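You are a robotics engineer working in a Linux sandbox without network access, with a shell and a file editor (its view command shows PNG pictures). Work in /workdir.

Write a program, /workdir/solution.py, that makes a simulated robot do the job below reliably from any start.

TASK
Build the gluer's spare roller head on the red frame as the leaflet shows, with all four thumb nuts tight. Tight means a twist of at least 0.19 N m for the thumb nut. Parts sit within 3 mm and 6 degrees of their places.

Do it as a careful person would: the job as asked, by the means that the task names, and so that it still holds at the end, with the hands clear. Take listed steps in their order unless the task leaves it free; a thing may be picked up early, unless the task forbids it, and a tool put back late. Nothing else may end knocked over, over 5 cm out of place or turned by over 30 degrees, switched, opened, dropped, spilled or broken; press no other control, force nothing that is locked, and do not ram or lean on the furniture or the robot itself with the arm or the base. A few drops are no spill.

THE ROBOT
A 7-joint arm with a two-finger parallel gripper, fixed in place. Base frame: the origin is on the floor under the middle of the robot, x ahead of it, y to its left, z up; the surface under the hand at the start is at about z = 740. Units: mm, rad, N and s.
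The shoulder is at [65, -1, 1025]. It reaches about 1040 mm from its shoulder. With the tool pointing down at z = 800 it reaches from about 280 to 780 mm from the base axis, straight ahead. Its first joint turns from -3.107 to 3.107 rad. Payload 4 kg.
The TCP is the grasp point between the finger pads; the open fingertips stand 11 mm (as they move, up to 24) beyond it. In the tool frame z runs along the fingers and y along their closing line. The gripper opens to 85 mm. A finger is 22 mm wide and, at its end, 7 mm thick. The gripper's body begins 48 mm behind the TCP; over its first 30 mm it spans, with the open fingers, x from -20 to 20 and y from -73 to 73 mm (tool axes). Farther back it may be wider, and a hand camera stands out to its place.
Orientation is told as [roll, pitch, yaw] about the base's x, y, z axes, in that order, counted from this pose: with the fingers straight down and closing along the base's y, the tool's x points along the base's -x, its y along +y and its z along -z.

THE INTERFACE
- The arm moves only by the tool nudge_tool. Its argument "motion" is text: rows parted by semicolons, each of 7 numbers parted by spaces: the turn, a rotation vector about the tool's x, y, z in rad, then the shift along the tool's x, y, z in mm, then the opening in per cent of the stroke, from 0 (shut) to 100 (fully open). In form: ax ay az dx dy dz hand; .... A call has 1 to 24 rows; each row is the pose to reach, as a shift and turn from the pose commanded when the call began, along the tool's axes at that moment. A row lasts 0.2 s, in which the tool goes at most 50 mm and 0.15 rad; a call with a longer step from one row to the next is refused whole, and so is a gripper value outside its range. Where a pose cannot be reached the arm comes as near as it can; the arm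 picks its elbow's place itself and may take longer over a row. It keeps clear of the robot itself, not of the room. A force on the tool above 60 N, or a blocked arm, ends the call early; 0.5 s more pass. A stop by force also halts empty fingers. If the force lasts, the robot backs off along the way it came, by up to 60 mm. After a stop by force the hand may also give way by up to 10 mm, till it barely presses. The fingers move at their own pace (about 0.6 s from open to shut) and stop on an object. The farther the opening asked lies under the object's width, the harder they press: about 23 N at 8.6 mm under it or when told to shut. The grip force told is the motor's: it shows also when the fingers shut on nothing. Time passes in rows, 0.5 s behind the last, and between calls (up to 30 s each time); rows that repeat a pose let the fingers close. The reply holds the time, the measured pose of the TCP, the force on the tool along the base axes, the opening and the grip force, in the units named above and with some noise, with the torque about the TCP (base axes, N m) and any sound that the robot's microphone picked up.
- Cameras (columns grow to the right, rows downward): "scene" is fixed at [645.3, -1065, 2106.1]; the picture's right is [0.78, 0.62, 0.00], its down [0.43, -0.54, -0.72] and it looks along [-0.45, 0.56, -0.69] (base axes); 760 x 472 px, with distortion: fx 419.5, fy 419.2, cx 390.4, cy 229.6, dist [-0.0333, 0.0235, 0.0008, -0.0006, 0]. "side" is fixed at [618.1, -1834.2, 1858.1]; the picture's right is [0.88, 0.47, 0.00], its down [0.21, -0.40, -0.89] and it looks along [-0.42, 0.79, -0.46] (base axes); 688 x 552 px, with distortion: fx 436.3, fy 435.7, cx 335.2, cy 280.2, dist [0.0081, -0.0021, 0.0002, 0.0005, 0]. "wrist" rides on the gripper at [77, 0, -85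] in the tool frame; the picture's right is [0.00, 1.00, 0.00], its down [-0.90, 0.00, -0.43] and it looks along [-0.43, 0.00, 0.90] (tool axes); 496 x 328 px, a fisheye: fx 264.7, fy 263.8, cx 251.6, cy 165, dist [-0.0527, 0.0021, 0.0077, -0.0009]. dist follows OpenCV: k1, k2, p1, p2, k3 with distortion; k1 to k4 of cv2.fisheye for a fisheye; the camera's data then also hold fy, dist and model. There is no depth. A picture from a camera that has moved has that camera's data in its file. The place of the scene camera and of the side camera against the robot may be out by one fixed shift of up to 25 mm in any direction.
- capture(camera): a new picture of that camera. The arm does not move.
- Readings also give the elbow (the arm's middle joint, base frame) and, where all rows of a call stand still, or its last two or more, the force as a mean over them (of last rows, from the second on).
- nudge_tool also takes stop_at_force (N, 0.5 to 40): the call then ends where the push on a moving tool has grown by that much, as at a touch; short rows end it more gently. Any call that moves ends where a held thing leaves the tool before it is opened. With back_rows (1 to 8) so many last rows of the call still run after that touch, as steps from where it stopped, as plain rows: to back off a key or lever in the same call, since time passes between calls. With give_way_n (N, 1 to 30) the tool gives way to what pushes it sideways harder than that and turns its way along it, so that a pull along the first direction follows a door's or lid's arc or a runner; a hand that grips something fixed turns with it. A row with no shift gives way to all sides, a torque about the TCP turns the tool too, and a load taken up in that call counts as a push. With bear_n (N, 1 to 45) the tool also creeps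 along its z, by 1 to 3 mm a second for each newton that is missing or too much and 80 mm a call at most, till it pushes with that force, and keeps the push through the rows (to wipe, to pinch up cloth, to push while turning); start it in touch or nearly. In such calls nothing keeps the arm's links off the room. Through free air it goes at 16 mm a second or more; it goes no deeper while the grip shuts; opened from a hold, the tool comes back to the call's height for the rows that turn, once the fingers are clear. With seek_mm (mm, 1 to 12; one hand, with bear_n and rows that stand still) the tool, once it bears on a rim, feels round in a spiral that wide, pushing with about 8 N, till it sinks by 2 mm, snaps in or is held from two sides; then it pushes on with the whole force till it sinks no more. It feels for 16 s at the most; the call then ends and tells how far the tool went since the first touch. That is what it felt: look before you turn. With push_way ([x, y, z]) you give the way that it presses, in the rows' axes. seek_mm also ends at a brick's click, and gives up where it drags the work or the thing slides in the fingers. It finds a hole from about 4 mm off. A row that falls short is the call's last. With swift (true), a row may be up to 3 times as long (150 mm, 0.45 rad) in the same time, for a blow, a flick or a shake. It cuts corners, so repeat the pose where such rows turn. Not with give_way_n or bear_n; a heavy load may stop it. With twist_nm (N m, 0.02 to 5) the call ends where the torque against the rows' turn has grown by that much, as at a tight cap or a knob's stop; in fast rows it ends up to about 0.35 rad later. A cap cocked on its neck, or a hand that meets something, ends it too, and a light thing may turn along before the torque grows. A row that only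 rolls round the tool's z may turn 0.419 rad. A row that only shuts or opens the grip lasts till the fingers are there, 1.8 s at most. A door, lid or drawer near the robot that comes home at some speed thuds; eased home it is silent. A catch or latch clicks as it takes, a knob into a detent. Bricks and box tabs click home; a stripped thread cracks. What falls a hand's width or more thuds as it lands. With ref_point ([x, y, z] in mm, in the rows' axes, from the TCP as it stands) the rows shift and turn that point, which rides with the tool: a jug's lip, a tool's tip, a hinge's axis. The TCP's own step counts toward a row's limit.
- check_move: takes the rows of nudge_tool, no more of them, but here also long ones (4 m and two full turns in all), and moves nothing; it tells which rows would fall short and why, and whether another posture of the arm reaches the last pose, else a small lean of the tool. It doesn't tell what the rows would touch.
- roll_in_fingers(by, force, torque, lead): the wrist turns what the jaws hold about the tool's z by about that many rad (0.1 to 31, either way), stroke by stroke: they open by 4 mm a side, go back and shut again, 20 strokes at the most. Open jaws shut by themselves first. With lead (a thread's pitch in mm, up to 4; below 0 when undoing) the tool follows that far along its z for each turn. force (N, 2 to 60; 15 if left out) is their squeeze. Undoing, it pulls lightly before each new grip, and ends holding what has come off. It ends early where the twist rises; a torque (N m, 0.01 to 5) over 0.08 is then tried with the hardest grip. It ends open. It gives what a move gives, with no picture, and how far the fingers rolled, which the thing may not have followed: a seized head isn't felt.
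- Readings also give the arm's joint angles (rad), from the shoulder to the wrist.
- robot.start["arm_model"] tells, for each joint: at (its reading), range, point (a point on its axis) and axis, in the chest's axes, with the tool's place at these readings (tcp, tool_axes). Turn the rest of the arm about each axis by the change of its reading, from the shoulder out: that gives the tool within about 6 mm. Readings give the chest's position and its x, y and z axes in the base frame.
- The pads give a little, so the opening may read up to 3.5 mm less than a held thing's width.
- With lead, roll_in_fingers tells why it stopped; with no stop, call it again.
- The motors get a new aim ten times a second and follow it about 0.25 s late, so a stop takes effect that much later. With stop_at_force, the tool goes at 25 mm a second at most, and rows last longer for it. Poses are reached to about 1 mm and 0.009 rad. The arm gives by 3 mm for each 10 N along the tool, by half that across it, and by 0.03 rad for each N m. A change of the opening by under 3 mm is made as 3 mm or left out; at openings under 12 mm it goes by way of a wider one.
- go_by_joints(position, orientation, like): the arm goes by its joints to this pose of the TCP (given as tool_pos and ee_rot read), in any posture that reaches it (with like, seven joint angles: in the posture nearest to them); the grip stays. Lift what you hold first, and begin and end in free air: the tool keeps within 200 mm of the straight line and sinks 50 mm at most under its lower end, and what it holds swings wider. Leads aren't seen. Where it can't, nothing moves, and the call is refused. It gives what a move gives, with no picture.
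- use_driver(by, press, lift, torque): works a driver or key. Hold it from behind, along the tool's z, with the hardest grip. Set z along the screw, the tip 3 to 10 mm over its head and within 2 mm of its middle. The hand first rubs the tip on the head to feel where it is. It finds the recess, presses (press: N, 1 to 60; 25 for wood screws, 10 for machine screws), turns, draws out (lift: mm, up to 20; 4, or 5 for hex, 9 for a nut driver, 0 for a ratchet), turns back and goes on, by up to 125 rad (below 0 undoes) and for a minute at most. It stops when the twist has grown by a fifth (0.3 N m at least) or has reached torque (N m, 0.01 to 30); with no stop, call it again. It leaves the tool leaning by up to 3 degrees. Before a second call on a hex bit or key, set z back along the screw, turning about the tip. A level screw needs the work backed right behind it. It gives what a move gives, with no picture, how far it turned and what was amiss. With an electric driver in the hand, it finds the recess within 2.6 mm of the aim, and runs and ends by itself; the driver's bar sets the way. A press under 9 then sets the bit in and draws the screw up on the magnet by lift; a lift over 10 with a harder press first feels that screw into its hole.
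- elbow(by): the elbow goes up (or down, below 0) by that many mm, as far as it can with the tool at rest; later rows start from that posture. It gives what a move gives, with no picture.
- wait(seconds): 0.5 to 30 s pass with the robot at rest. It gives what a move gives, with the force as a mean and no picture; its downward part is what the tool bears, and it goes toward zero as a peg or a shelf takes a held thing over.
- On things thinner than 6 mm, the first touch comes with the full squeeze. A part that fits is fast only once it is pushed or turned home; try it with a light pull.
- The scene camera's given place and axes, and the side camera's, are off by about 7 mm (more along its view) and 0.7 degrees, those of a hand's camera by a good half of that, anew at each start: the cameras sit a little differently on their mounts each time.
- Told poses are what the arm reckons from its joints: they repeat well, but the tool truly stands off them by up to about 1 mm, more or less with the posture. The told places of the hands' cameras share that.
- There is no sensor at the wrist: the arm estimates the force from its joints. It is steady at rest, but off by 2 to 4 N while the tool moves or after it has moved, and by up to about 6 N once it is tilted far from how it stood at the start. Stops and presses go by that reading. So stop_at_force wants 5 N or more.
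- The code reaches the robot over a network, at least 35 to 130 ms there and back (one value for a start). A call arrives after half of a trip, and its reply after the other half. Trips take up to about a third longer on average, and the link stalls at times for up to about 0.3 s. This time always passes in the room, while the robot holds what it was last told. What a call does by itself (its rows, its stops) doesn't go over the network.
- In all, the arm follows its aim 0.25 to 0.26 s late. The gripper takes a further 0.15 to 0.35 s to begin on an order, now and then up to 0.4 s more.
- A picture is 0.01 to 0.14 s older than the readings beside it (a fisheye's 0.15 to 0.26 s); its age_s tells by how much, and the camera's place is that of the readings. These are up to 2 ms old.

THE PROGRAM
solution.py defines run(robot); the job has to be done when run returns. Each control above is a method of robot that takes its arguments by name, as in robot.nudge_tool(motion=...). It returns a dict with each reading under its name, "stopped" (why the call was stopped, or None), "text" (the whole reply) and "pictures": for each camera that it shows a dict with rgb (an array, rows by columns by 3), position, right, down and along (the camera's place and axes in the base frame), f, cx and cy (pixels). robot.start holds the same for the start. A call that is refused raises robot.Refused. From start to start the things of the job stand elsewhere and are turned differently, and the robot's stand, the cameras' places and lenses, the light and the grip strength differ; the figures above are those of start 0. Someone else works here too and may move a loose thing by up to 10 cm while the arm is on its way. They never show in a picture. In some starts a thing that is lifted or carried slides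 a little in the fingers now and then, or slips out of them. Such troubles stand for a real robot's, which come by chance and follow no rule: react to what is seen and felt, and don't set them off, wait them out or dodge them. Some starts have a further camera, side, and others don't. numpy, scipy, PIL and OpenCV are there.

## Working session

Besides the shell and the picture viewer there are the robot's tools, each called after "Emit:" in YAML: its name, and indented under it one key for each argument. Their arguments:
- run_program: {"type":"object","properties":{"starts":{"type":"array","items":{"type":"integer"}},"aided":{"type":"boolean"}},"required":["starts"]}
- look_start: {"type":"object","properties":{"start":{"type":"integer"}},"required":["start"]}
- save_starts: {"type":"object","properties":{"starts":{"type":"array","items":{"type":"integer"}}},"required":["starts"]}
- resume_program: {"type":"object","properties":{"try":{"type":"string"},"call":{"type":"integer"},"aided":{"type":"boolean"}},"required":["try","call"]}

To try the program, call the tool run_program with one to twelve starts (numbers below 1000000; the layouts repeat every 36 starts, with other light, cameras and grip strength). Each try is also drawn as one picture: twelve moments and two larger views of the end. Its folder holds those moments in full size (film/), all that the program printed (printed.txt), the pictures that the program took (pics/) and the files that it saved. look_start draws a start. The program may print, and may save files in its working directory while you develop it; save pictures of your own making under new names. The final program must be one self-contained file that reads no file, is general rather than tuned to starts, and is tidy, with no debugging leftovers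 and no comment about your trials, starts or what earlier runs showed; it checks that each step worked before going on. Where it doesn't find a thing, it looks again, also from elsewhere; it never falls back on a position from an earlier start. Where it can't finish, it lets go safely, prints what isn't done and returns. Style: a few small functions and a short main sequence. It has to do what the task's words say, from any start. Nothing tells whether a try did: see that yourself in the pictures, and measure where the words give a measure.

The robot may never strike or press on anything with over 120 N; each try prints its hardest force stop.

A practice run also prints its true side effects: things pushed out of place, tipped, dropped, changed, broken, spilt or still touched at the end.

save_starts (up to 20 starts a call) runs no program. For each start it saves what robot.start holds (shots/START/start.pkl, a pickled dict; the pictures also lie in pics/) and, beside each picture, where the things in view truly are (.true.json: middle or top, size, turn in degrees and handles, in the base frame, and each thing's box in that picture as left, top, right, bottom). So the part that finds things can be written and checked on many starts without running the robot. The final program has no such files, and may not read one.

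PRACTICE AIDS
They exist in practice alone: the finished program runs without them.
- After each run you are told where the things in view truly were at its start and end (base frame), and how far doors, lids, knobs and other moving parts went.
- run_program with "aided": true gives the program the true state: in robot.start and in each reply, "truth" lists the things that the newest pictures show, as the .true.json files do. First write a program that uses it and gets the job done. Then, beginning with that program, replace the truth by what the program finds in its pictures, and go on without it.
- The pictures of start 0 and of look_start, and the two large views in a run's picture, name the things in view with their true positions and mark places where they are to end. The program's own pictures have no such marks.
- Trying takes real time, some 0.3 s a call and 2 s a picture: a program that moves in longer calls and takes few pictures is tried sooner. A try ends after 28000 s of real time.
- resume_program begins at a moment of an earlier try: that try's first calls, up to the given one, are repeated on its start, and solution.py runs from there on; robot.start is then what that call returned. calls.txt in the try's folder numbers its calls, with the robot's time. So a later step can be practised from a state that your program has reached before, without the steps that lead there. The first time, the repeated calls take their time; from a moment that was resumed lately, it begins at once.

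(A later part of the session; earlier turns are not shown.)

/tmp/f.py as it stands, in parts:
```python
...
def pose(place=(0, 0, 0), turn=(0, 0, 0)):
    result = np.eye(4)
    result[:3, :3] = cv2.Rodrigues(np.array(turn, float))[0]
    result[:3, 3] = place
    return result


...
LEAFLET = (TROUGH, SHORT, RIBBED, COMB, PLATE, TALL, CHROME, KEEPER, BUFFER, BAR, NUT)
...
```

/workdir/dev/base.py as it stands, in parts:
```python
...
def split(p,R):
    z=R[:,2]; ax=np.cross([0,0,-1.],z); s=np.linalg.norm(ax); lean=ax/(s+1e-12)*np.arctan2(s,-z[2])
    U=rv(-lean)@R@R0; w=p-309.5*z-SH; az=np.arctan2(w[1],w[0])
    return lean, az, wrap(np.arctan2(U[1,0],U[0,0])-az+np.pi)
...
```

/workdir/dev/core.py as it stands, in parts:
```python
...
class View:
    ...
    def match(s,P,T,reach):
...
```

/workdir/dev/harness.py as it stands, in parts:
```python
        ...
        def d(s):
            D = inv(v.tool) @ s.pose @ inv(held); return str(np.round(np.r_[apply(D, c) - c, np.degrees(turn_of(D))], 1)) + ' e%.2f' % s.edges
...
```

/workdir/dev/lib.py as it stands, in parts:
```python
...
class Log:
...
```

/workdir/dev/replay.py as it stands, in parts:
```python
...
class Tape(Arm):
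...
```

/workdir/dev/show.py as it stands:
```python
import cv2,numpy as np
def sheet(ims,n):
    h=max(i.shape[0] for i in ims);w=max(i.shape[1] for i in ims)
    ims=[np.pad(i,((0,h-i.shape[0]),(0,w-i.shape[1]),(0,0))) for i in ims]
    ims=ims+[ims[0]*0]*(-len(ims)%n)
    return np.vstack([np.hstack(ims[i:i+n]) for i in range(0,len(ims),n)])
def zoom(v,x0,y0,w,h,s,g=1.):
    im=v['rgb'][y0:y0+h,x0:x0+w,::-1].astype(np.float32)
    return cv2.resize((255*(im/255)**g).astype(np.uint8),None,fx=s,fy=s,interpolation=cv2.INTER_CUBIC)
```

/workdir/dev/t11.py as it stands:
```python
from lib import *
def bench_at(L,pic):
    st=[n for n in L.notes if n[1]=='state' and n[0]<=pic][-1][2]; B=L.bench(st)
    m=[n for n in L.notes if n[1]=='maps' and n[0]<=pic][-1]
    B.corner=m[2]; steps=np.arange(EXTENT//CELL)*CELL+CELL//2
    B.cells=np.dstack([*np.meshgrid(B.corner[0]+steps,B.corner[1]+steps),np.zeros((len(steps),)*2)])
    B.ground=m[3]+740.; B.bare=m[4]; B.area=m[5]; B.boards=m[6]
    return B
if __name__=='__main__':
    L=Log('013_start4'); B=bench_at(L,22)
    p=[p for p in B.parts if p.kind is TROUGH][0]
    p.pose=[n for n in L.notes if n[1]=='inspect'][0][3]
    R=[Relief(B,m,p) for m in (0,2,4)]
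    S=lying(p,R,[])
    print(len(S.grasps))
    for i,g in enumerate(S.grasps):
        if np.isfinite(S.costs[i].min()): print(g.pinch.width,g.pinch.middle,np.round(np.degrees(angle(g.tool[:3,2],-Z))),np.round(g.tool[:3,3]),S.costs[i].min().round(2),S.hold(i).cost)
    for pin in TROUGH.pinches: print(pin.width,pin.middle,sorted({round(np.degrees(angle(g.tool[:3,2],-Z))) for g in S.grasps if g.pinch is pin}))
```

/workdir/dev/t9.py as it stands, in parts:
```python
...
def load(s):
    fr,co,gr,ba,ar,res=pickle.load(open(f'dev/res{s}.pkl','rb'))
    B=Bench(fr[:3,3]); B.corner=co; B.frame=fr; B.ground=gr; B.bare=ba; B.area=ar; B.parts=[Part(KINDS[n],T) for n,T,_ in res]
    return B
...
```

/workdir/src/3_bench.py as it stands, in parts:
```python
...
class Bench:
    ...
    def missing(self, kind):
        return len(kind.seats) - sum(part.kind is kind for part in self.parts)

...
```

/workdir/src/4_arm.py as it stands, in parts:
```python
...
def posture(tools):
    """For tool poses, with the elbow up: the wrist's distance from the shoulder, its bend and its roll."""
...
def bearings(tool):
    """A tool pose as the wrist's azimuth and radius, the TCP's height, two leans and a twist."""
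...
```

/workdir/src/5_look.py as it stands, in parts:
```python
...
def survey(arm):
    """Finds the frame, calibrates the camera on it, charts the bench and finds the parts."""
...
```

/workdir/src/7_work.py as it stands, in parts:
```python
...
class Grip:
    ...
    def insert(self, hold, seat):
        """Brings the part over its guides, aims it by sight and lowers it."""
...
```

```bash
cd /workdir && ls runs/042_start367 | head; tail -c 1500 runs/042_start367/calls.txt; python - <<'E'
import pickle,numpy as np,sys
sys.path.insert(0,'dev')
from lib import *
np.set_printoptions(suppress=True, linewidth=200, precision=2)
L=Log('042_start367')
for i in range(128,145):
    T=L.d['pics'][i]['tool']; print(i,T[:3,3],bearings(T),np.array(posture(T)),L.d['pics'][i]['time'])
st=[n for n in L.notes if n[1]=='state'][-1][2]
print([(n,T[:3,3].round()) for n,T,s in st[1] if s is None])
s=pickle.load(open('shots/72/start.pkl','rb')) if os.path.exists('shots/72/start.pkl') else None
print([j['range'] for j in s['arm_model']['joints']] if s and 'joints' in s['arm_model'] else s['arm_model'])
E
```

```text
calls.txt
film
film.png
log.pkl
log.txt
pics
printed.txt
solution.py
1 2029.3 s elbow
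1162 2030.5 s nudge_tool
1163 2031.4 s elbow
1164 2032.3 s elbow
1165 2033.3 s nudge_tool
1166 2034.2 s elbow
1167 2035.1 s elbow
1168 2036.1 s nudge_tool
1169 2037.1 s elbow
1170 2038.0 s elbow
1171 2039.8 s nudge_tool
1172 2040.6 s nudge_tool
1173 2041.3 s nudge_tool
1174 2041.4 s capture
1175 2042.4 s elbow
1176 2043.3 s elbow
1177 2044.3 s nudge_tool
1178 2045.2 s elbow
1179 2046.1 s elbow
1180 2047.1 s nudge_tool
1181 2048.0 s elbow
1182 2048.8 s elbow
1183 2049.9 s nudge_tool
1184 2050.9 s elbow
1185 2051.7 s elbow
1186 2052.8 s nudge_tool
1187 2053.5 s nudge_tool
1188 2054.3 s nudge_tool
1189 2054.4 s capture
1190 2055.8 s elbow
1191 2056.8 s elbow
1192 2058.1 s nudge_tool
1193 2059.0 s elbow
1194 2059.8 s elbow
1195 2060.8 s nudge_tool
1196 2061.7 s elbow
1197 2062.7 s elbow
1198 2063.7 s nudge_tool
1199 2064.7 s elbow
1200 2065.6 s elbow
1201 2067.4 s nudge_tool
1202 2068.2 s nudge_tool
1203 2069.0 s nudge_tool
1204 2069.1 s capture
1205 2070.0 s elbow
1206 2070.9 s elbow
1207 2072.1 s nudge_tool
1208 2073.0 s elbow
1209 2073.9 s elbow
1210 2074.9 s nudge_tool
1211 2075.8 s elbow
1212 2076.7 s elbow
1213 2077.7 s nudge_tool
1214 2078.7 s elbow
1215 2079.6 s elbow
1216 2080.6 s nudge_tool
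1217 2081.4 s nudge_tool
1218 2082.2 s nudge_tool
1219 2082.2 s capture
1220 2083.2 s elbow
1221 2084.1 s elbow
1222 2085.3 s nudge_tool
1223 2086.2 s elbow
1224 2087.1 s elbow
1225 2088.1 s nudge_tool
1226 2089.0 s elbow
1227 2089.9 s elbow
1228 2090.9 s nudge_tool
128 [476.  280.1 989. ] [  0.71 464.93 989.    -0.19  -0.11   0.51] [535.6    0.86   0.41] 1538.1
129 [525.7 280.6 988.7] [  0.45 587.78 988.7    0.16   0.15  -2.48] [645.09   0.99  -2.47] 1547.0
130 [249.1 257.7 838.2] [  0.73 333.42 838.2    0.21   0.07  -0.43] [352.75   0.56  -0.13] 1556.4
131 [236.  264.1 837.4] [  1.19 321.64 837.4   -0.21   0.04   0.41] [341.44   0.52   0.08] 1562.7
132 [257.3 264.  838.5] [  0.9  262.67 838.5    0.03  -0.22   2.66] [286.97   0.22   2.79] 1569.1
133 [379.4 160.5 941.1] [  0.46 358.57 941.1    0.     0.    -0.09] [423.64   0.82  -0.09] 1597.0
134 [379.4 160.7 939. ] [  0.46 358.66 939.     0.     0.    -0.09] [422.6    0.81  -0.09] 1599.8
135 [ 86.8 309.8 920.7] [  1.69 281.2  920.7   -0.21  -0.08   1.59] [343.73   0.65   1.37] 1818.2
136 [123.9 288.3 924.3] [  1.27 230.93 924.3    0.08  -0.21   2.02] [306.27   0.56   2.14] 1832.6
137 [ 85.1 314.9 920.1] [  1.7  295.96 920.1   -0.21  -0.04   1.59] [355.73   0.68   1.37] 1848.6
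138 [116.1 288.6 923.2] [  1.36 225.21 923.2    0.02  -0.22   1.92] [301.14   0.54   1.95] 1863.0
139 [ 83.6 319.2 920.5] [  1.71 306.7  920.5   -0.22  -0.02   1.58] [364.82   0.7    1.37] 1878.6
140 [123.  287.7 923.6] [  1.28 228.76 923.6    0.07  -0.21   2.  ] [304.14   0.55   2.1 ] 1892.8
141 [121.8 288.6 923.3] [  1.3  229.78 923.3    0.05  -0.21   1.98] [304.95   0.55   2.06] 1908.6
142 [ 84.8 314.5 920.1] [  1.7  293.89 920.1   -0.21  -0.05   1.58] [353.93   0.67   1.36] 1924.4
143 [124.2 288.7 923.9] [  1.27 231.39 923.9    0.08  -0.21   2.01] [306.43   0.55   2.11] 1938.5
144 [ 84.  320.5 920. ] [  1.71 311.37 920.    -0.22  -0.01   1.57] [368.4    0.7    1.36] 1956.1
[('thumb nut', array([ 667., -145.,  750.])), ('thumb nut', array([ 627., -104.,  750.])), ('thumb nut', array([141., 332., 743.]))]
{'at': [1.04598, 0.28309, -0.04206, 1.42105, 0.01187, 1.4378, 2.05373], 'range': [[-3.05433, 3.05433], [-2.19911, 2.19911], [-3.05433, 3.05433], [0.03491, 2.53073], [-3.05433, 3.05433], [-2.04204, 2.04204], [-3.05433, 3.05433]], 'point': [[60.0, 0.0, -128.4], [64.7, -2.7, 0.0], [99.6, 45.0, 202.0], [123.4, 98.8, 404.1], [213.7, 284.7, 376.5], [262.3, 377.8, 362.5], [262.1, 377.9, 195.0]], 'axis': [[0.0, 0.0, 1.0], [-0.8654, 0.501, 0.0], [-0.1399, -0.2417, -0.9602], [-0.8849, 0.4656, 0.0118], [-0.4601, -0.8779, 0.1326], [-0.8857, 0.4642, -0.0001], [0.0, 0.0001, 1.0]], 'slides': [False, False, False, False, False, False, False], 'tcp': [262.1, 377.8, 53.0], 'tool_axes': [[-1.0, -0.0002, 0.0], [-0.0002, 1.0, -0.0001], [0.0, -0.0001, -1.0]]}
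```

```bash
cd /workdir && cat dev/cs.py; python dev/cs.py 042_start29 98 107 1 3 1.0
```

```text
# cs.py RUN first last step cols scale : contact sheet of the wrist pictures (index = order of capture)
import sys,glob,cv2,numpy as np
run=sys.argv[1]; a,b,st,cols=map(int,sys.argv[2:6]); sc=float(sys.argv[6])
F=sorted(glob.glob(f'/workdir/runs/{run}/pics/*_wrist.png'),key=lambda f:int(f.split('/')[-1].split('_')[0]))[1:]
S=[]
for i in range(a,min(b+1,len(F)),st):
    im=cv2.resize(cv2.imread(F[i]),None,fx=sc,fy=sc,interpolation=cv2.INTER_AREA if sc<1 else cv2.INTER_CUBIC)
    S.append(cv2.putText(im,str(i),(4,14),0,.5,(255,255,255),1))
S+=[S[0]*0]*(-len(S)%cols)
cv2.imwrite('/workdir/pics/a.png',np.vstack([np.hstack(S[i:i+cols]) for i in range(0,len(S),cols)]))
```

View /workdir/pics/a.png

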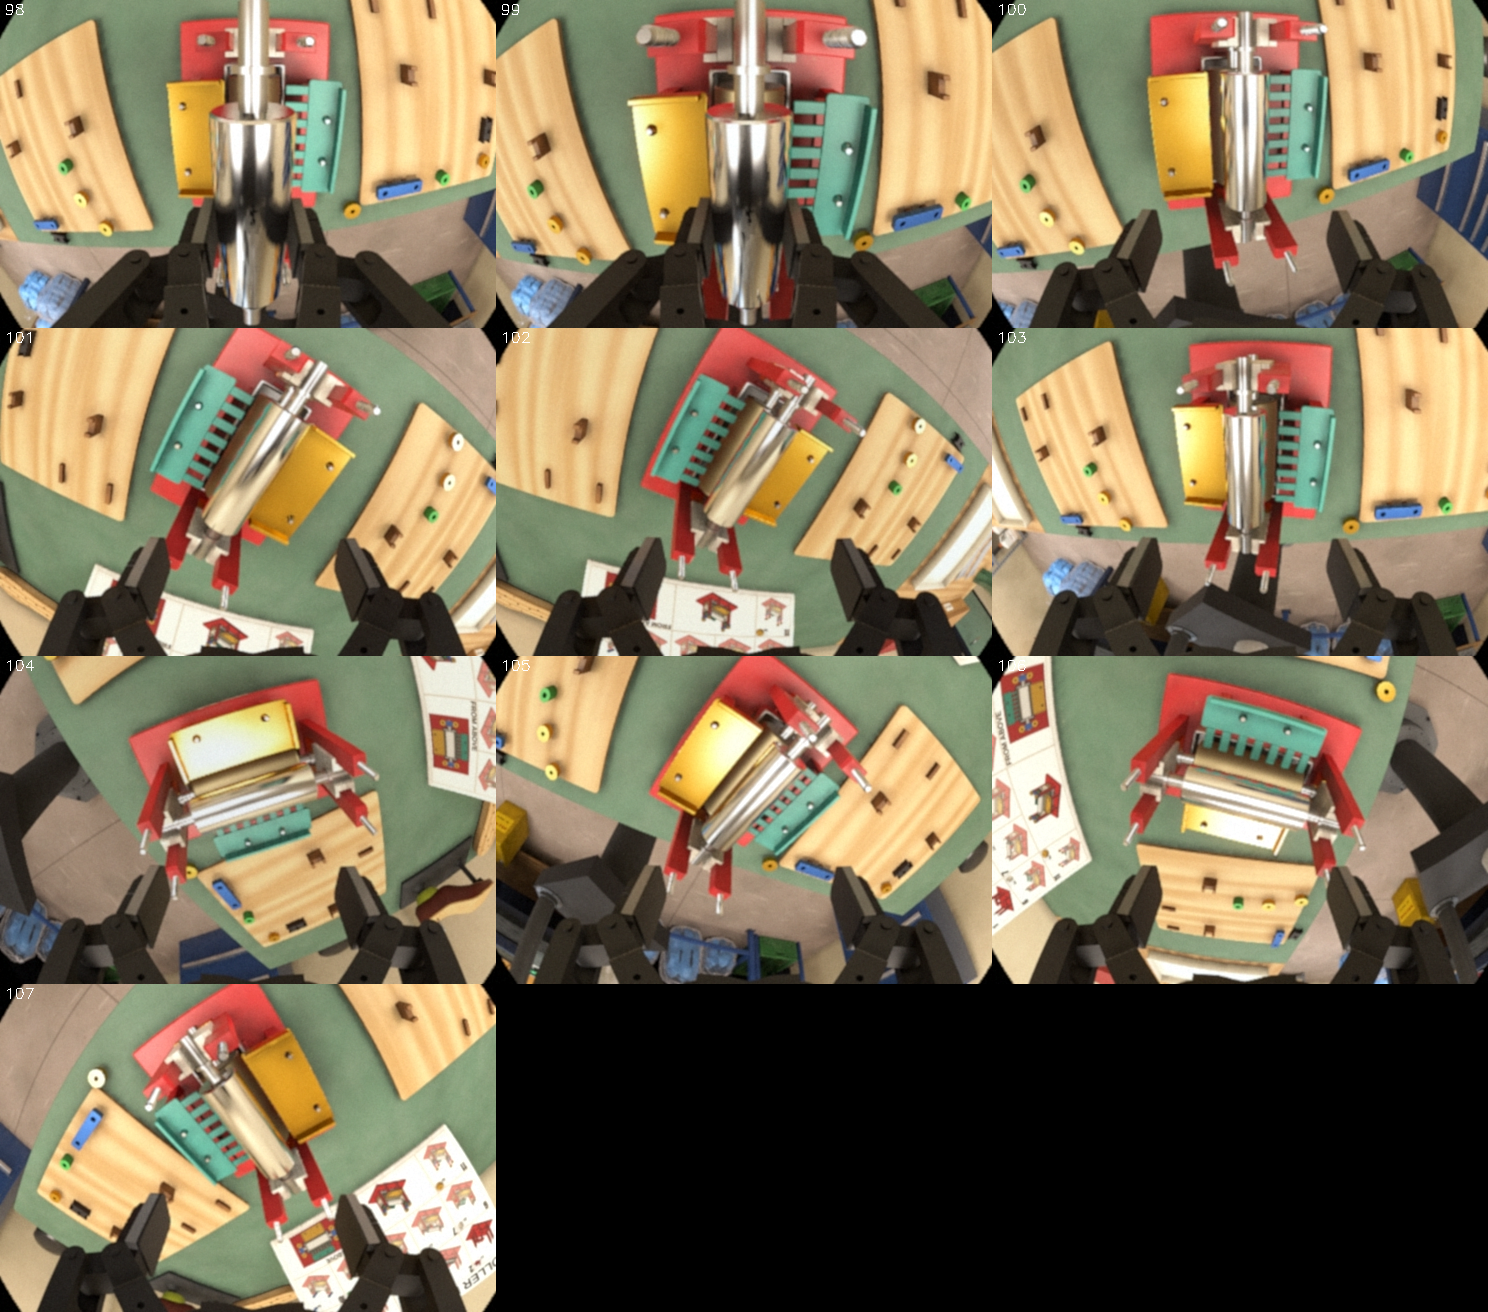

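```bash
cd /workdir && python - <<'E'
import glob,re,collections,numpy as np
C=collections.defaultdict(list); M=collections.defaultdict(list); F=[]
for f in glob.glob('runs/03[08]_*/log.txt')+glob.glob('runs/042_*/log.txt'):
    kind=None; fr=[]
    for l in open(f):
        m=re.match(r'p\d+ == (.*?) \[.*merit ([\d.-]+)',l)
        if m: kind=m[1]; M[kind].append(float(m[2]))
        m=re.match(r'p\d+ check shift ([\d.]+).* e([\d.]+) l(\d+)',l)
        if m and int(m[3])>0 and float(m[1])<3: C[kind].append(float(m[2]))
        m=re.match(r'p\d+ frame .* e([\d.]+) l(\d+)',l)
        if m: fr.append(float(m[1]))
    if fr: F.append((round(np.median(fr),2),min(fr),f.split('/')[1]))
for k in C: print(f'{k:22s} check',np.sort(C[k])[:6],np.median(C[k]).round(2),' inspect',np.sort(M[k])[:7],np.median(M[k]).round(2))
print(sorted(F))
E
```

```text
glue trough            check [0.56 0.56 0.6  0.61 0.61 0.61] 0.69  inspect [0.64 0.64 0.65 0.66 0.66 0.67 0.67] 0.77
short bearing block    check [0.39 0.42 0.42 0.44 0.45 0.45] 0.54  inspect [0.17 0.17 0.18 0.45 0.45 0.49 0.54] 0.67
ribbed glue roller     check [0.33 0.42 0.42 0.44 0.44 0.45] 0.51  inspect [0.5  0.54 0.55 0.55 0.57 0.58 0.59] 0.62
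stripper comb          check [0.64 0.66 0.66 0.67 0.67 0.67] 0.71  inspect [0.63 0.64 0.65 0.67 0.67 0.68 0.69] 0.75
feed plate             check [0.61 0.62 0.62 0.66 0.67 0.68] 0.72  inspect [0.64 0.68 0.71 0.71 0.71 0.72 0.72] 0.77
tall bearing block     check [0.4  0.44 0.45 0.46 0.46 0.47] 0.56  inspect [0.48 0.53 0.55 0.55 0.56 0.58 0.58] 0.67
chrome roller          check [0.33 0.36 0.37 0.38 0.38 0.39] 0.45  inspect [0.29 0.29 0.47 0.48 0.49 0.49 0.5 ] 0.54
keeper block           check [0.43 0.44 0.46 0.46 0.48 0.49] 0.59  inspect [0.6  0.61 0.62 0.62 0.64 0.64 0.65] 0.73
green buffer           check [0.68 0.71 0.71 0.72 0.73 0.73] 0.84  inspect [0.59 0.72 0.77 0.78 0.79 0.79 0.79] 0.88
bridge bar             check [0.49 0.49 0.5  0.51 0.52 0.52] 0.6  inspect [0.59 0.6  0.63 0.65 0.66 0.66 0.66] 0.78
[(np.float64(0.5), 0.41, '030_start45'), (np.float64(0.52), 0.4, '030_start43'), (np.float64(0.52), 0.41, '042_start33'), (np.float64(0.53), 0.41, '030_start37'), (np.float64(0.53), 0.41, '042_start29'), (np.float64(0.54), 0.42, '042_start31'), (np.float64(0.54), 0.43, '042_start24'), (np.float64(0.54), 0.53, '030_start41'), (np.float64(0.55), 0.4, '038_start82'), (np.float64(0.55), 0.41, '042_start34'), (np.float64(0.55), 0.45, '030_start44'), (np.float64(0.56), 0.45, '038_start42'), (np.float64(0.56), 0.47, '042_start364'), (np.float64(0.56), 0.48, '038_start87'), (np.float64(0.57), 0.42, '038_start83'), (np.float64(0.57), 0.42, '042_start30'), (np.float64(0.57), 0.43, '038_start72'), (np.float64(0.57), 0.46, '030_start42'), (np.float64(0.58), 0.44, '042_start20'), (np.float64(0.58), 0.45, '030_start40'), (np.float64(0.58), 0.45, '042_start361'), (np.float64(0.58), 0.46, '030_start53'), (np.float64(0.58), 0.46, '042_start35'), (np.float64(0.58), 0.48, '030_start55'),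 (np.float64(0.58), 0.48, '038_start41'), (np.float64(0.58), 0.5, '030_start51'), (np.float64(0.59), 0.48, '038_start51'), (np.float64(0.59), 0.49, '030_start52'), (np.float64(0.59), 0.49, '042_start367'), (np.float64(0.6), 0.45, '038_start90'), (np.float64(0.6), 0.47, '038_start74'), (np.float64(0.6), 0.48, '030_start48'), (np.float64(0.6), 0.48, '038_start75'), (np.float64(0.6), 0.48, '038_start85'), (np.float64(0.6), 0.49, '038_start86'), (np.float64(0.61), 0.48, '042_start32')]
```

```bash
cd /workdir && grep -h "travel\|TROUBLE" runs/042_start{20,24,31,361}/log.txt | cut -c1-330; grep -c "elbow" runs/042_*/log.txt; for f in runs/042_*/log.txt; do awk '$2=="elbow" && ($3>100 || $3<-100)' $f | head -3; done; ls dev/*.py | wc -l; grep -l "arm_model" dev/*.py
```

```text
p24 TROUBLE the glue trough has shifted too far in the fingers
p76 travel tool_pos: [445.4, 439.6, 974.5] / wrist_force: [-1.7, 0.3, -0.2] / ft_torque: [0.03, -0.2, 0.22] / gripper_width: 3.9 / gripper_force: 22.8 / out of reach, approached as far as the arm can: row 17 (row 17: joint 6 at its end (1 is at the shoulder); short by 20.0 mm and 0.122 rad)
p76 TROUBLE the arm did not get where it should
p19 travel tool_pos: [759.6, 307.2, 841.3] / wrist_force: [0.6, 0.9, -0.5] / ft_torque: [-0.21, 0.13, 0.0] / gripper_width: 4.8 / gripper_force: 0.1 / stopped in row 2: the held thing left the tool; the commanded pose is now the measured one
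p19 TROUBLE the glue trough is not in the fingers
p47 TROUBLE the short bearing block is not in the fingers
p170 TROUBLE the thumb nut is not in the fingers
p60 TROUBLE the feed plate has shifted too far in the fingers
p66 TROUBLE the fingers got no grip on the feed plate
p85 travel tool_pos: [212.3, 578.9, 957.9] / wrist_force: [0.9, 1.2, -0.3] / ft_torque: [-0.1, 0.19, -0.02] / gripper_width: 0.0 / gripper_force: 22.2 / stopped in row 6: the held thing left the tool; the commanded pose is now the measured one
p85 TROUBLE the tall bearing block is not in the fingers
p160 TROUBLE the thumb nut is not in the fingers
p185 travel tool_pos: [97.2, 506.0, 917.7] / wrist_force: [-1.1, 1.2, 0.3] / ft_torque: [-0.23, -0.18, -0.03] / gripper_width: 0.0 / gripper_force: 22.5 / heard: thud / stopped in row 5: the held thing left the tool; the commanded pose is now the measured one
p185 TROUBLE the thumb nut is not in the fingers
runs/042_start20/log.txt:41
runs/042_start24/log.txt:43
runs/042_start29/log.txt:40
runs/042_start30/log.txt:38
runs/042_start31/log.txt:32
runs/042_start32/log.txt:25
runs/042_start33/log.txt:33
runs/042_start34/log.txt:39
runs/042_start35/log.txt:39
runs/042_start361/log.txt:55
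runs/042_start364/log.txt:23
runs/042_start367/log.txt:191
p131 elbow 141.4 None
p131 elbow 140.69 None
p82 elbow -112.66 None
p121 elbow 208.43 None
p121 elbow 208.43 None
p135 elbow 257.23 None
77
```

```bash
cd /workdir/dev && cat > t54.py <<'E'
from replay import *
G=survey.__globals__
for run in sys.argv[1:]:
    got=[]
    def D(tag,*a):
        if tag=='discover' and a[2]: got.append((a[0],a[1],[round(float(s.merit),2) for s in a[2][:len(a[0].seats)+1]]))
    G['DEBUG']=D
    A=Tape(run); t=time.time(); B=survey(A)
    print(run,'%.0fs'%(time.time()-t),'missing',[k.name for k in LEAFLET if B.missing(k)])
    print('   ','; '.join(f"{k.name[:6]}{'T' if t else ''} {m}" for k,t,m in got))
E
(python t54.py 042_start29 042_start33 042_start34 > /tmp/a.out &  python t54.py 042_start31 042_start24 042_start30 > /tmp/b.out; wait); cat /tmp/a.out /tmp/b.out
```

```text
042_start29 96s missing []
    ribbed [0.5]; chrome [0.39, 0.27]; glue t [0.66, 0.22]; stripp [0.73]; feed p [0.71, 0.39]; bridge [0.72, 0.69]; tall b [0.55, 0.54, 0.42]; short  [0.58, 0.57, 0.24]; keeper [0.66, 0.53, 0.26]; thumb  [0.78, 0.78, 0.72, 0.71, 0.1]; green  [0.79, 0.77]; ribbedT [0.5, 0.49]; chromeT [0.44, 0.39]; tall bT [0.55, 0.54, 0.54]; keeperT [0.53, 0.53, 0.27]
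042_start33 79s missing []
    ribbed [0.54, 0.26]; chrome [0.46, 0.27]; glue t [0.69, 0.21]; stripp [0.68]; feed p [0.7, 0.23]; bridge [0.75, 0.71, 0.69]; tall b [0.6, 0.6, 0.18]; short  [0.62, 0.56, 0.21]; keeper [0.66, 0.64, 0.27]; thumb  [0.79, 0.79, 0.78, 0.46, 0.13]; green  [0.8, 0.8]; ribbedT [0.54, 0.54]; chromeT [0.44, 0.44]; thumb T [0.59, 0.46]
042_start34 46s missing []
    ribbed [0.57, 0.21]; chrome [0.58, 0.37]; glue t [0.69, 0.21]; stripp [0.71]; feed p [0.74, 0.22]; bridge [0.8, 0.79, 0.74]; tall b [0.63, 0.57, 0.17]; short  [0.63, 0.6, 0.16]; keeper [0.67, 0.65, 0.05]; thumb  [0.81, 0.79, 0.78, 0.77, 0.14]; green  [0.8, 0.79, 0.09]
042_start31 69s missing []
    ribbed [0.57, 0.27]; chrome [0.27, 0.15]; glue t [0.61, 0.18]; stripp [0.68]; feed p [0.69, 0.26]; bridge [0.74, 0.74, 0.72]; tall b [0.63, 0.56, 0.17]; short  [0.63, 0.57, 0.25]; keeper [0.67, 0.63, 0.27]; thumb  [0.87, 0.79, 0.78, 0.77]; green  [0.77, 0.72]; chromeT [0.5, 0.4]
042_start24 74s missing []
    ribbed [0.52, 0.27]; chrome [0.54, 0.29]; glue t [0.72, 0.21]; stripp [0.73]; feed p [0.7, 0.23]; bridge [0.73, 0.73, 0.71]; tall b [0.66, 0.6, 0.24]; short  [0.68, 0.63, 0.24]; keeper [0.7, 0.68, 0.28]; thumb  [0.89, 0.83, 0.81, 0.38, 0.17]; green  [0.8, 0.32]; ribbedT [0.52, 0.52]; chromeT [0.53, 0.51]; thumb T [0.38, 0.38]; green T [0.49, 0.32]
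042_start30 73s missing []
    ribbed [0.57, 0.22]; chrome [0.43, 0.22]; glue t [0.76, 0.19]; stripp [0.75]; feed p [0.77, 0.16]; bridge [0.74, 0.73]; tall b [0.64, 0.62, 0.25]; short  [0.67, 0.63, 0.17]; keeper [0.71, 0.38, 0.33]; thumb  [0.84, 0.84, 0.82, 0.79, 0.02]; green  [0.84, 0.83]; chromeT [0.47, 0.43]; keeperT [0.57, 0.38, 0.33]
```

```bash
cd /workdir && cat dev/mkres.py; awk '{p=substr($1,2)+0; if (p>=17 && p<=36) print}' runs/042_start20/log.txt | cut -c1-200; echo; awk '{p=substr($1,2)+0; if (p>=55 && p<=80) print}' runs/042_start31/log.txt | grep -v elbow | cut -c1-200
```

```text
# mkres.py RUN PIC [extra.py] : writes dev/rs.py, which restores the state noted at picture count PIC; prints the call to resume at
from t11 import *
import base64,zlib
run,pic=sys.argv[1],int(sys.argv[2]); L=Log(run)
st=[n for n in L.notes if n[1]=='state' and n[0]<=pic][-1]; m=[n for n in L.notes if n[1]=='maps' and n[0]<=pic][-1]
home=[n for n in L.notes if n[1]=='state'][0][2][0]
blob=base64.b64encode(zlib.compress(pickle.dumps((st[2],m[2:7],L.d['mount'],L.d['gains'],home)))).decode()
open('dev/rs.py','w').write(f'''
import base64 as _b64, zlib as _zl
def survey(arm):
    st, m, arm.mount, arm.gains, home = _pk.loads(_zl.decompress(_b64.b64decode("{blob}")))
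    K = {{k.name: k for k in LEAFLET}}; B = Bench(m[0] + EXTENT // 2); B.frame = st[0]
    B.parts = [Part(K[n], T, seat) for n, T, seat in st[1]]
    B.ground, B.bare, B.area, B.boards = m[1] + 740., m[2], m[3], m[4]; B.home = home
    return B
'''+(open(f'dev/{sys.argv[3]}.py').read() if len(sys.argv)>3 else ''))
caps=[l.split()[0] for l in open(f'runs/{run}/calls.txt') if 'capture' in l]
print('state of picture',st[0],'call',caps[st[0]-1])
p19 == glue trough [939. 263. 759.] tilt 4 merit 0.80 t 142.9
p19 plan w2 o16 lean48 c0.8 > w2 o16 lean50 c1.3 at [349. 458. 748.] tip [-65.  -7.  19.] False
p19 elbow 47.42 None
p19 grip 0.25 2.7 21.4
p20 hand [ 0.4 -0.3  0.   0.   0.  -0. ] e0.52 SLID [ 0.9 -0.5 -1.1  0.6 -0.  -0.2] e0.70
p23 == glue trough [350. 456. 763.] tilt 0 merit 0.78 t 217.1
p23 plan w24 o10 lean0 c0.0 > w24 o10 lean0 c0.5 at [578. 394. 754.] tip [ 0.  0. 12.] True
p23 elbow -35.45 None
p23 grip 0.23 30.0 0.1
p24 hand [-0.1  0.  -0.  -0.  -0.  -0. ] e0.43 SLID [-0.3  0.3 -4.   0.2 -5.1 -0.1] e0.58
p24 frame [-0.2  0.1 -0.1 -0.1] e0.61 l1388
p24 headroom 3.02
p24 TROUBLE the glue trough has shifted too far in the fingers
p27 again missing [] 229 MB 105 cpu
p30 == glue trough [350. 456. 763.] tilt 0 merit 0.77 t 299.3
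p30 plan w24 o10 lean0 c1.0 > w24 o10 lean0 c0.5 at [578. 394. 754.] tip [ 0.  0. 12.] True
p30 elbow 57.57 None
p30 grip 0.46 30.0 0.1
p31 hand [ 0.6 -0.3 -0.  -0.  -0.  -0. ] e0.51
p31 frame [-0.  -0.3 -0.   0.1] e0.61 l1376
p32 hand [ 0.1 -0.1 -0.  -0.  -0.  -0. ] e0.48
p32 frame [ 0.  -0.2  0.2 -0. ] e0.51 l2884
p32 settled [ 0.26 -0.16 -0.43] [-0.12 -0.06 -0.2 ] 0.27
p32 lowered 2.87 10.94
p34 frame [ 0.1  0.3  0.  -0.1] e0.56 l7120
p34 check shift 4.4 tilt 3.0 [-0.1 -0.7  4.3] e0.69 l2959
p34 ease [ 0.18 -0.56  5.31] [4.31 2.65] 0.74 [2.66 1.21 5.31]
p34 eased [-1.27  0.06 -0.61] [-1.5, 2.1, 0.3] 29.1
p36 frame [ 0.1  0.1 -0.1  0.1] e0.57 l7017
p36 check shift 0.4 tilt 0.1 [-0.   0.1 -0.3] e0.73 l2915
p36 slid [12.2, 1.7, 0.5] None 70.8

p56 frame [-0.1  0.   0.   0.2] e0.55 l4794
p56 check shift 0.4 tilt 0.6 [-0.  -0.3  0.3] e0.67 l2680
p59 == feed plate [403. 718. 753.] tilt 5 merit 0.74 t 672.0
p59 plan w4 o18 lean27 c0.4 > w4 o12 lean30 c0.7 at [436. 404. 811.] tip [53.  9. 10.] True
p59 grip 0.29 4.1 36.0
p60 hand [ 0.9  1.4  0.  -0.  -0.  -0. ] e0.63
p60 frame [ 0.4  0.5 -0.   0.1] e0.47 l1422
p60 TROUBLE the feed plate has shifted too far in the fingers
p63 again missing [] 228 MB 154 cpu
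p66 == feed plate [403. 717. 753.] tilt 5 merit 0.75 t 757.5
p66 plan w44 o58 lean26 c0.3 > w44 o52 lean30 c0.4 at [437. 404. 811.] tip [-52.   0.   8.] True
p66 grip 0.44 0.0 30.2
p66 TROUBLE the fingers got no grip on the feed plate
p69 again missing [] 228 MB 161 cpu
p72 == feed plate [405. 781. 747.] tilt 0 merit 0.73 t 820.1
p72 plan w44 o58 lean40 c0.6 > w44 o52 lean40 c0.6 at [437. 404. 811.] tip [-55.   0.  11.] True
p72 grip 0.9 43.9 39.3
p73 hand [ 0.2  0.4  0.   0.   0.  -0. ] e0.71 SLID [-0.8  0.5  1.5  0.2  2.  -0. ] e0.79
p73 frame [-0.8 -0.4  0.  -0.2] e0.52 l800
p74 hand [-0.  -0.1 -0.   0.  -0.  -0. ] e0.73
p74 frame [0.1 0.7 0.  0.1] e0.56 l1396
p74 settled [ 0.06  0.18 -0.34] [-0.06 -0.04 -0.34] 0.25
p74 lowered -0.24 13.58
p76 frame [-0.1 -0.4 -0.1  0. ] e0.53 l4297
p76 check shift 0.9 tilt 0.7 [0.3 0.4 0.8] e0.76 l1716
p79 == tall bearing block [587. 156. 773.] tilt 0 merit 0.67 t 907.9
p79 plan w21 o35 lean0 c0.0 > w21 o29 lean0 c0.2 at [534. 392. 802.] tip [ 0.  0. 23.] True
p79 grip 0.44 21.1 40.1
p80 hand [ 1.3  0.2 -0.  -0.   0.   0. ] e0.50
p80 frame [0.1 0.1 0.1 0.1] e0.54 l1884
```

```bash
cd /workdir/dev && python - <<'E'
from lib import *
np.set_printoptions(suppress=True, linewidth=200, precision=2)
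L=Log('042_start31')
for i in (59,72,73):
    T=L.d['pics'][i]['tool']; print(i,T[:3,3],np.array(posture(T)),np.array(posture(pose(-Z*100)@T)))
L=Log('042_start20')
for i in range(72,84):
    T=L.d['pics'][i]['tool']; print(i,T[:3,3],np.array(posture(T)),bearings(T))
E
awk '{p=substr($1,2)+0; if (p>=72 && p<=96) print}' ../runs/042_start20/log.txt | grep -v elbow | cut -c1-200
```

```text
59 [476.4 370.  942.7] [445.31   0.35   0.54] [413.84   0.06   1.34]
72 [403.7 429.  941. ] [605.96   0.79   2.13] [588.59   0.74   2.27]
73 [402.2 429.7 853.3] [584.2    0.75   2.23] [580.32   0.68   2.36]
72 [540.6 358.1 897.2] [627.46   0.94   0.  ] [  0.64 600.58 897.2   -0.     0.     0.  ]
73 [783.8 289.1 873.7] [697.74   0.83  -0.34] [  0.25 686.06 873.7    0.35  -0.29  -0.46]
74 [753.2 324.  873.7] [642.23   0.66   1.22] [  0.46 629.65 873.7   -0.06  -0.45   1.27]
75 [752.3 321.1 873.3] [641.7    0.66  -2.67] [  0.45 629.03 873.3   -0.05  -0.45  -2.63]
76 [760.7 296.2 915.7] [661.61   0.77   1.52] [  0.32 639.54 915.7    0.21  -0.4    1.4 ]
77 [780.9 273.8 914.3] [672.75   0.79  -0.39] [  0.27 651.63 914.3    0.24  -0.39  -0.5 ]
78 [754.7 264.9 902.9] [643.33   0.72  -2.3 ] [  0.27 624.06 902.9    0.23  -0.39  -2.45]
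79 [760.1 332.8 879.3] [669.29   0.75  -2.2 ] [  0.53 655.9  879.3   -0.22  -0.39  -2.06]
80 [779.  293.7 879.1] [667.78   0.74  -0.41] [  0.31 654.54 879.1    0.21  -0.4   -0.54]
81 [760.1 336.3 879.2] [669.33   0.75   1.04] [  0.53 656.09 879.2   -0.22  -0.39   1.18]
82 [626.7 375.8 945.5] [724.7    0.86  -1.75] [  0.81 699.6  945.5   -0.51   0.12  -1.81]
83 [626.8 377.2 860.8] [707.43   0.87  -1.86] [  0.81 699.8  860.8   -0.51   0.12  -1.81]
p73 frame [ 0.1 -0.5 -0.1  0. ] e0.61 l7151
p73 check shift 1.1 tilt 0.0 [-0.3 -0.1 -1.1] e0.54 l1316
p76 == stripper comb [807. 342. 754.] tilt 15 merit 0.68 t 897.0
p76 plan w4 o74 lean30 c3.4 > w4 o18 lean30 c0.6 at [346. 467. 749.] tip [-0. 23. 11.] False
p76 grip 0.77 5.1 23.4
p76 travel tool_pos: [445.4, 439.6, 974.5] / wrist_force: [-1.7, 0.3, -0.2] / ft_torque: [0.03, -0.2, 0.22] / gripper_width: 3.9 / gripper_force: 22.8 / out of reach, approached as far as the arm can:
p76 TROUBLE the arm did not get where it should
p79 again missing [] 229 MB 184 cpu
p82 == stripper comb [818. 334. 755.] tilt 9 merit 0.75 t 991.4
p82 plan w4 o18 lean28 c2.2 > w4 o12 lean30 c0.3 at [591. 390. 811.] tip [44. 23. 12.] True
p82 grip 0.48 5.7 24.9
p83 hand [ 0.  -0.1  0.   0.  -0.  -0. ] e0.80 SLID [-1.5  0.8  2.5  0.1 -0.3  0. ] e0.80
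p83 frame [-0.3 -0.8 -0.1  0.4] e0.54 l1191
p84 hand [ 0.  0.  0.  0. -0. -0.] e0.79
p84 frame [-0.  -0.   0.  -0.3] e0.62 l1930
p84 settled [-0.04 -0.13  0.87] [ 0.32 -0.09 -0.14] 0.2
p84 lowered 0.67 13.31
p86 frame [ 0.4  1.1 -0.1 -0.1] e0.61 l4785
p86 check shift 0.5 tilt 0.1 [ 0.4 -0.4 -0. ] e0.73 l2610
p89 == feed plate [451. 735. 753.] tilt 6 merit 0.77 t 1079.5
p89 plan w4 o18 lean27 c0.3 > w4 o18 lean30 c0.6 at [346. 467. 749.] tip [53.  0. 11.] False
p89 grip 0.73 3.9 23.1
p90 hand [ 0.8  0.3  0.  -0.   0.   0. ] e0.37 SLID [-0.6  0.4  3.2 -1.2 -0.4  0.2] e0.68
p93 == feed plate [346. 466. 757.] tilt 0 merit 0.80 t 1142.0
p93 plan w4 o18 lean0 c0.0 > w4 o12 lean0 c0.2 at [505. 335. 811.] tip [53. -7.  8.] True
p93 grip 0.91 3.9 22.5
p94 hand [ 1.2  0.2 -0.  -0.   0.   0. ] e0.30 SLID [-1.4  0.2  9.6 -0.5 -1.7  0.1] e0.47
p94 frame [-0.1 -0.1 -0.  -0. ] e0.54 l2288
p95 hand [-0.7  0.5 -0.   0.   0.   0. ] e0.45 SLID [ 0.7  0.8 -1.5 -1.2  0.7  0.3] e0.56
p95 frame [ 0.3 -0.2  0.1 -0. ] e0.54 l2185
p96 hand [-0.  0.  0. -0.  0.  0.] e0.58
p96 frame [-0.1  0.1  0.   0. ] e0.56 l2221
p96 settled [ 0.09  0.04 -0.35] [-0.2   0.07 -0.25] 0.26
p96 lowered -0.15 13.22
```

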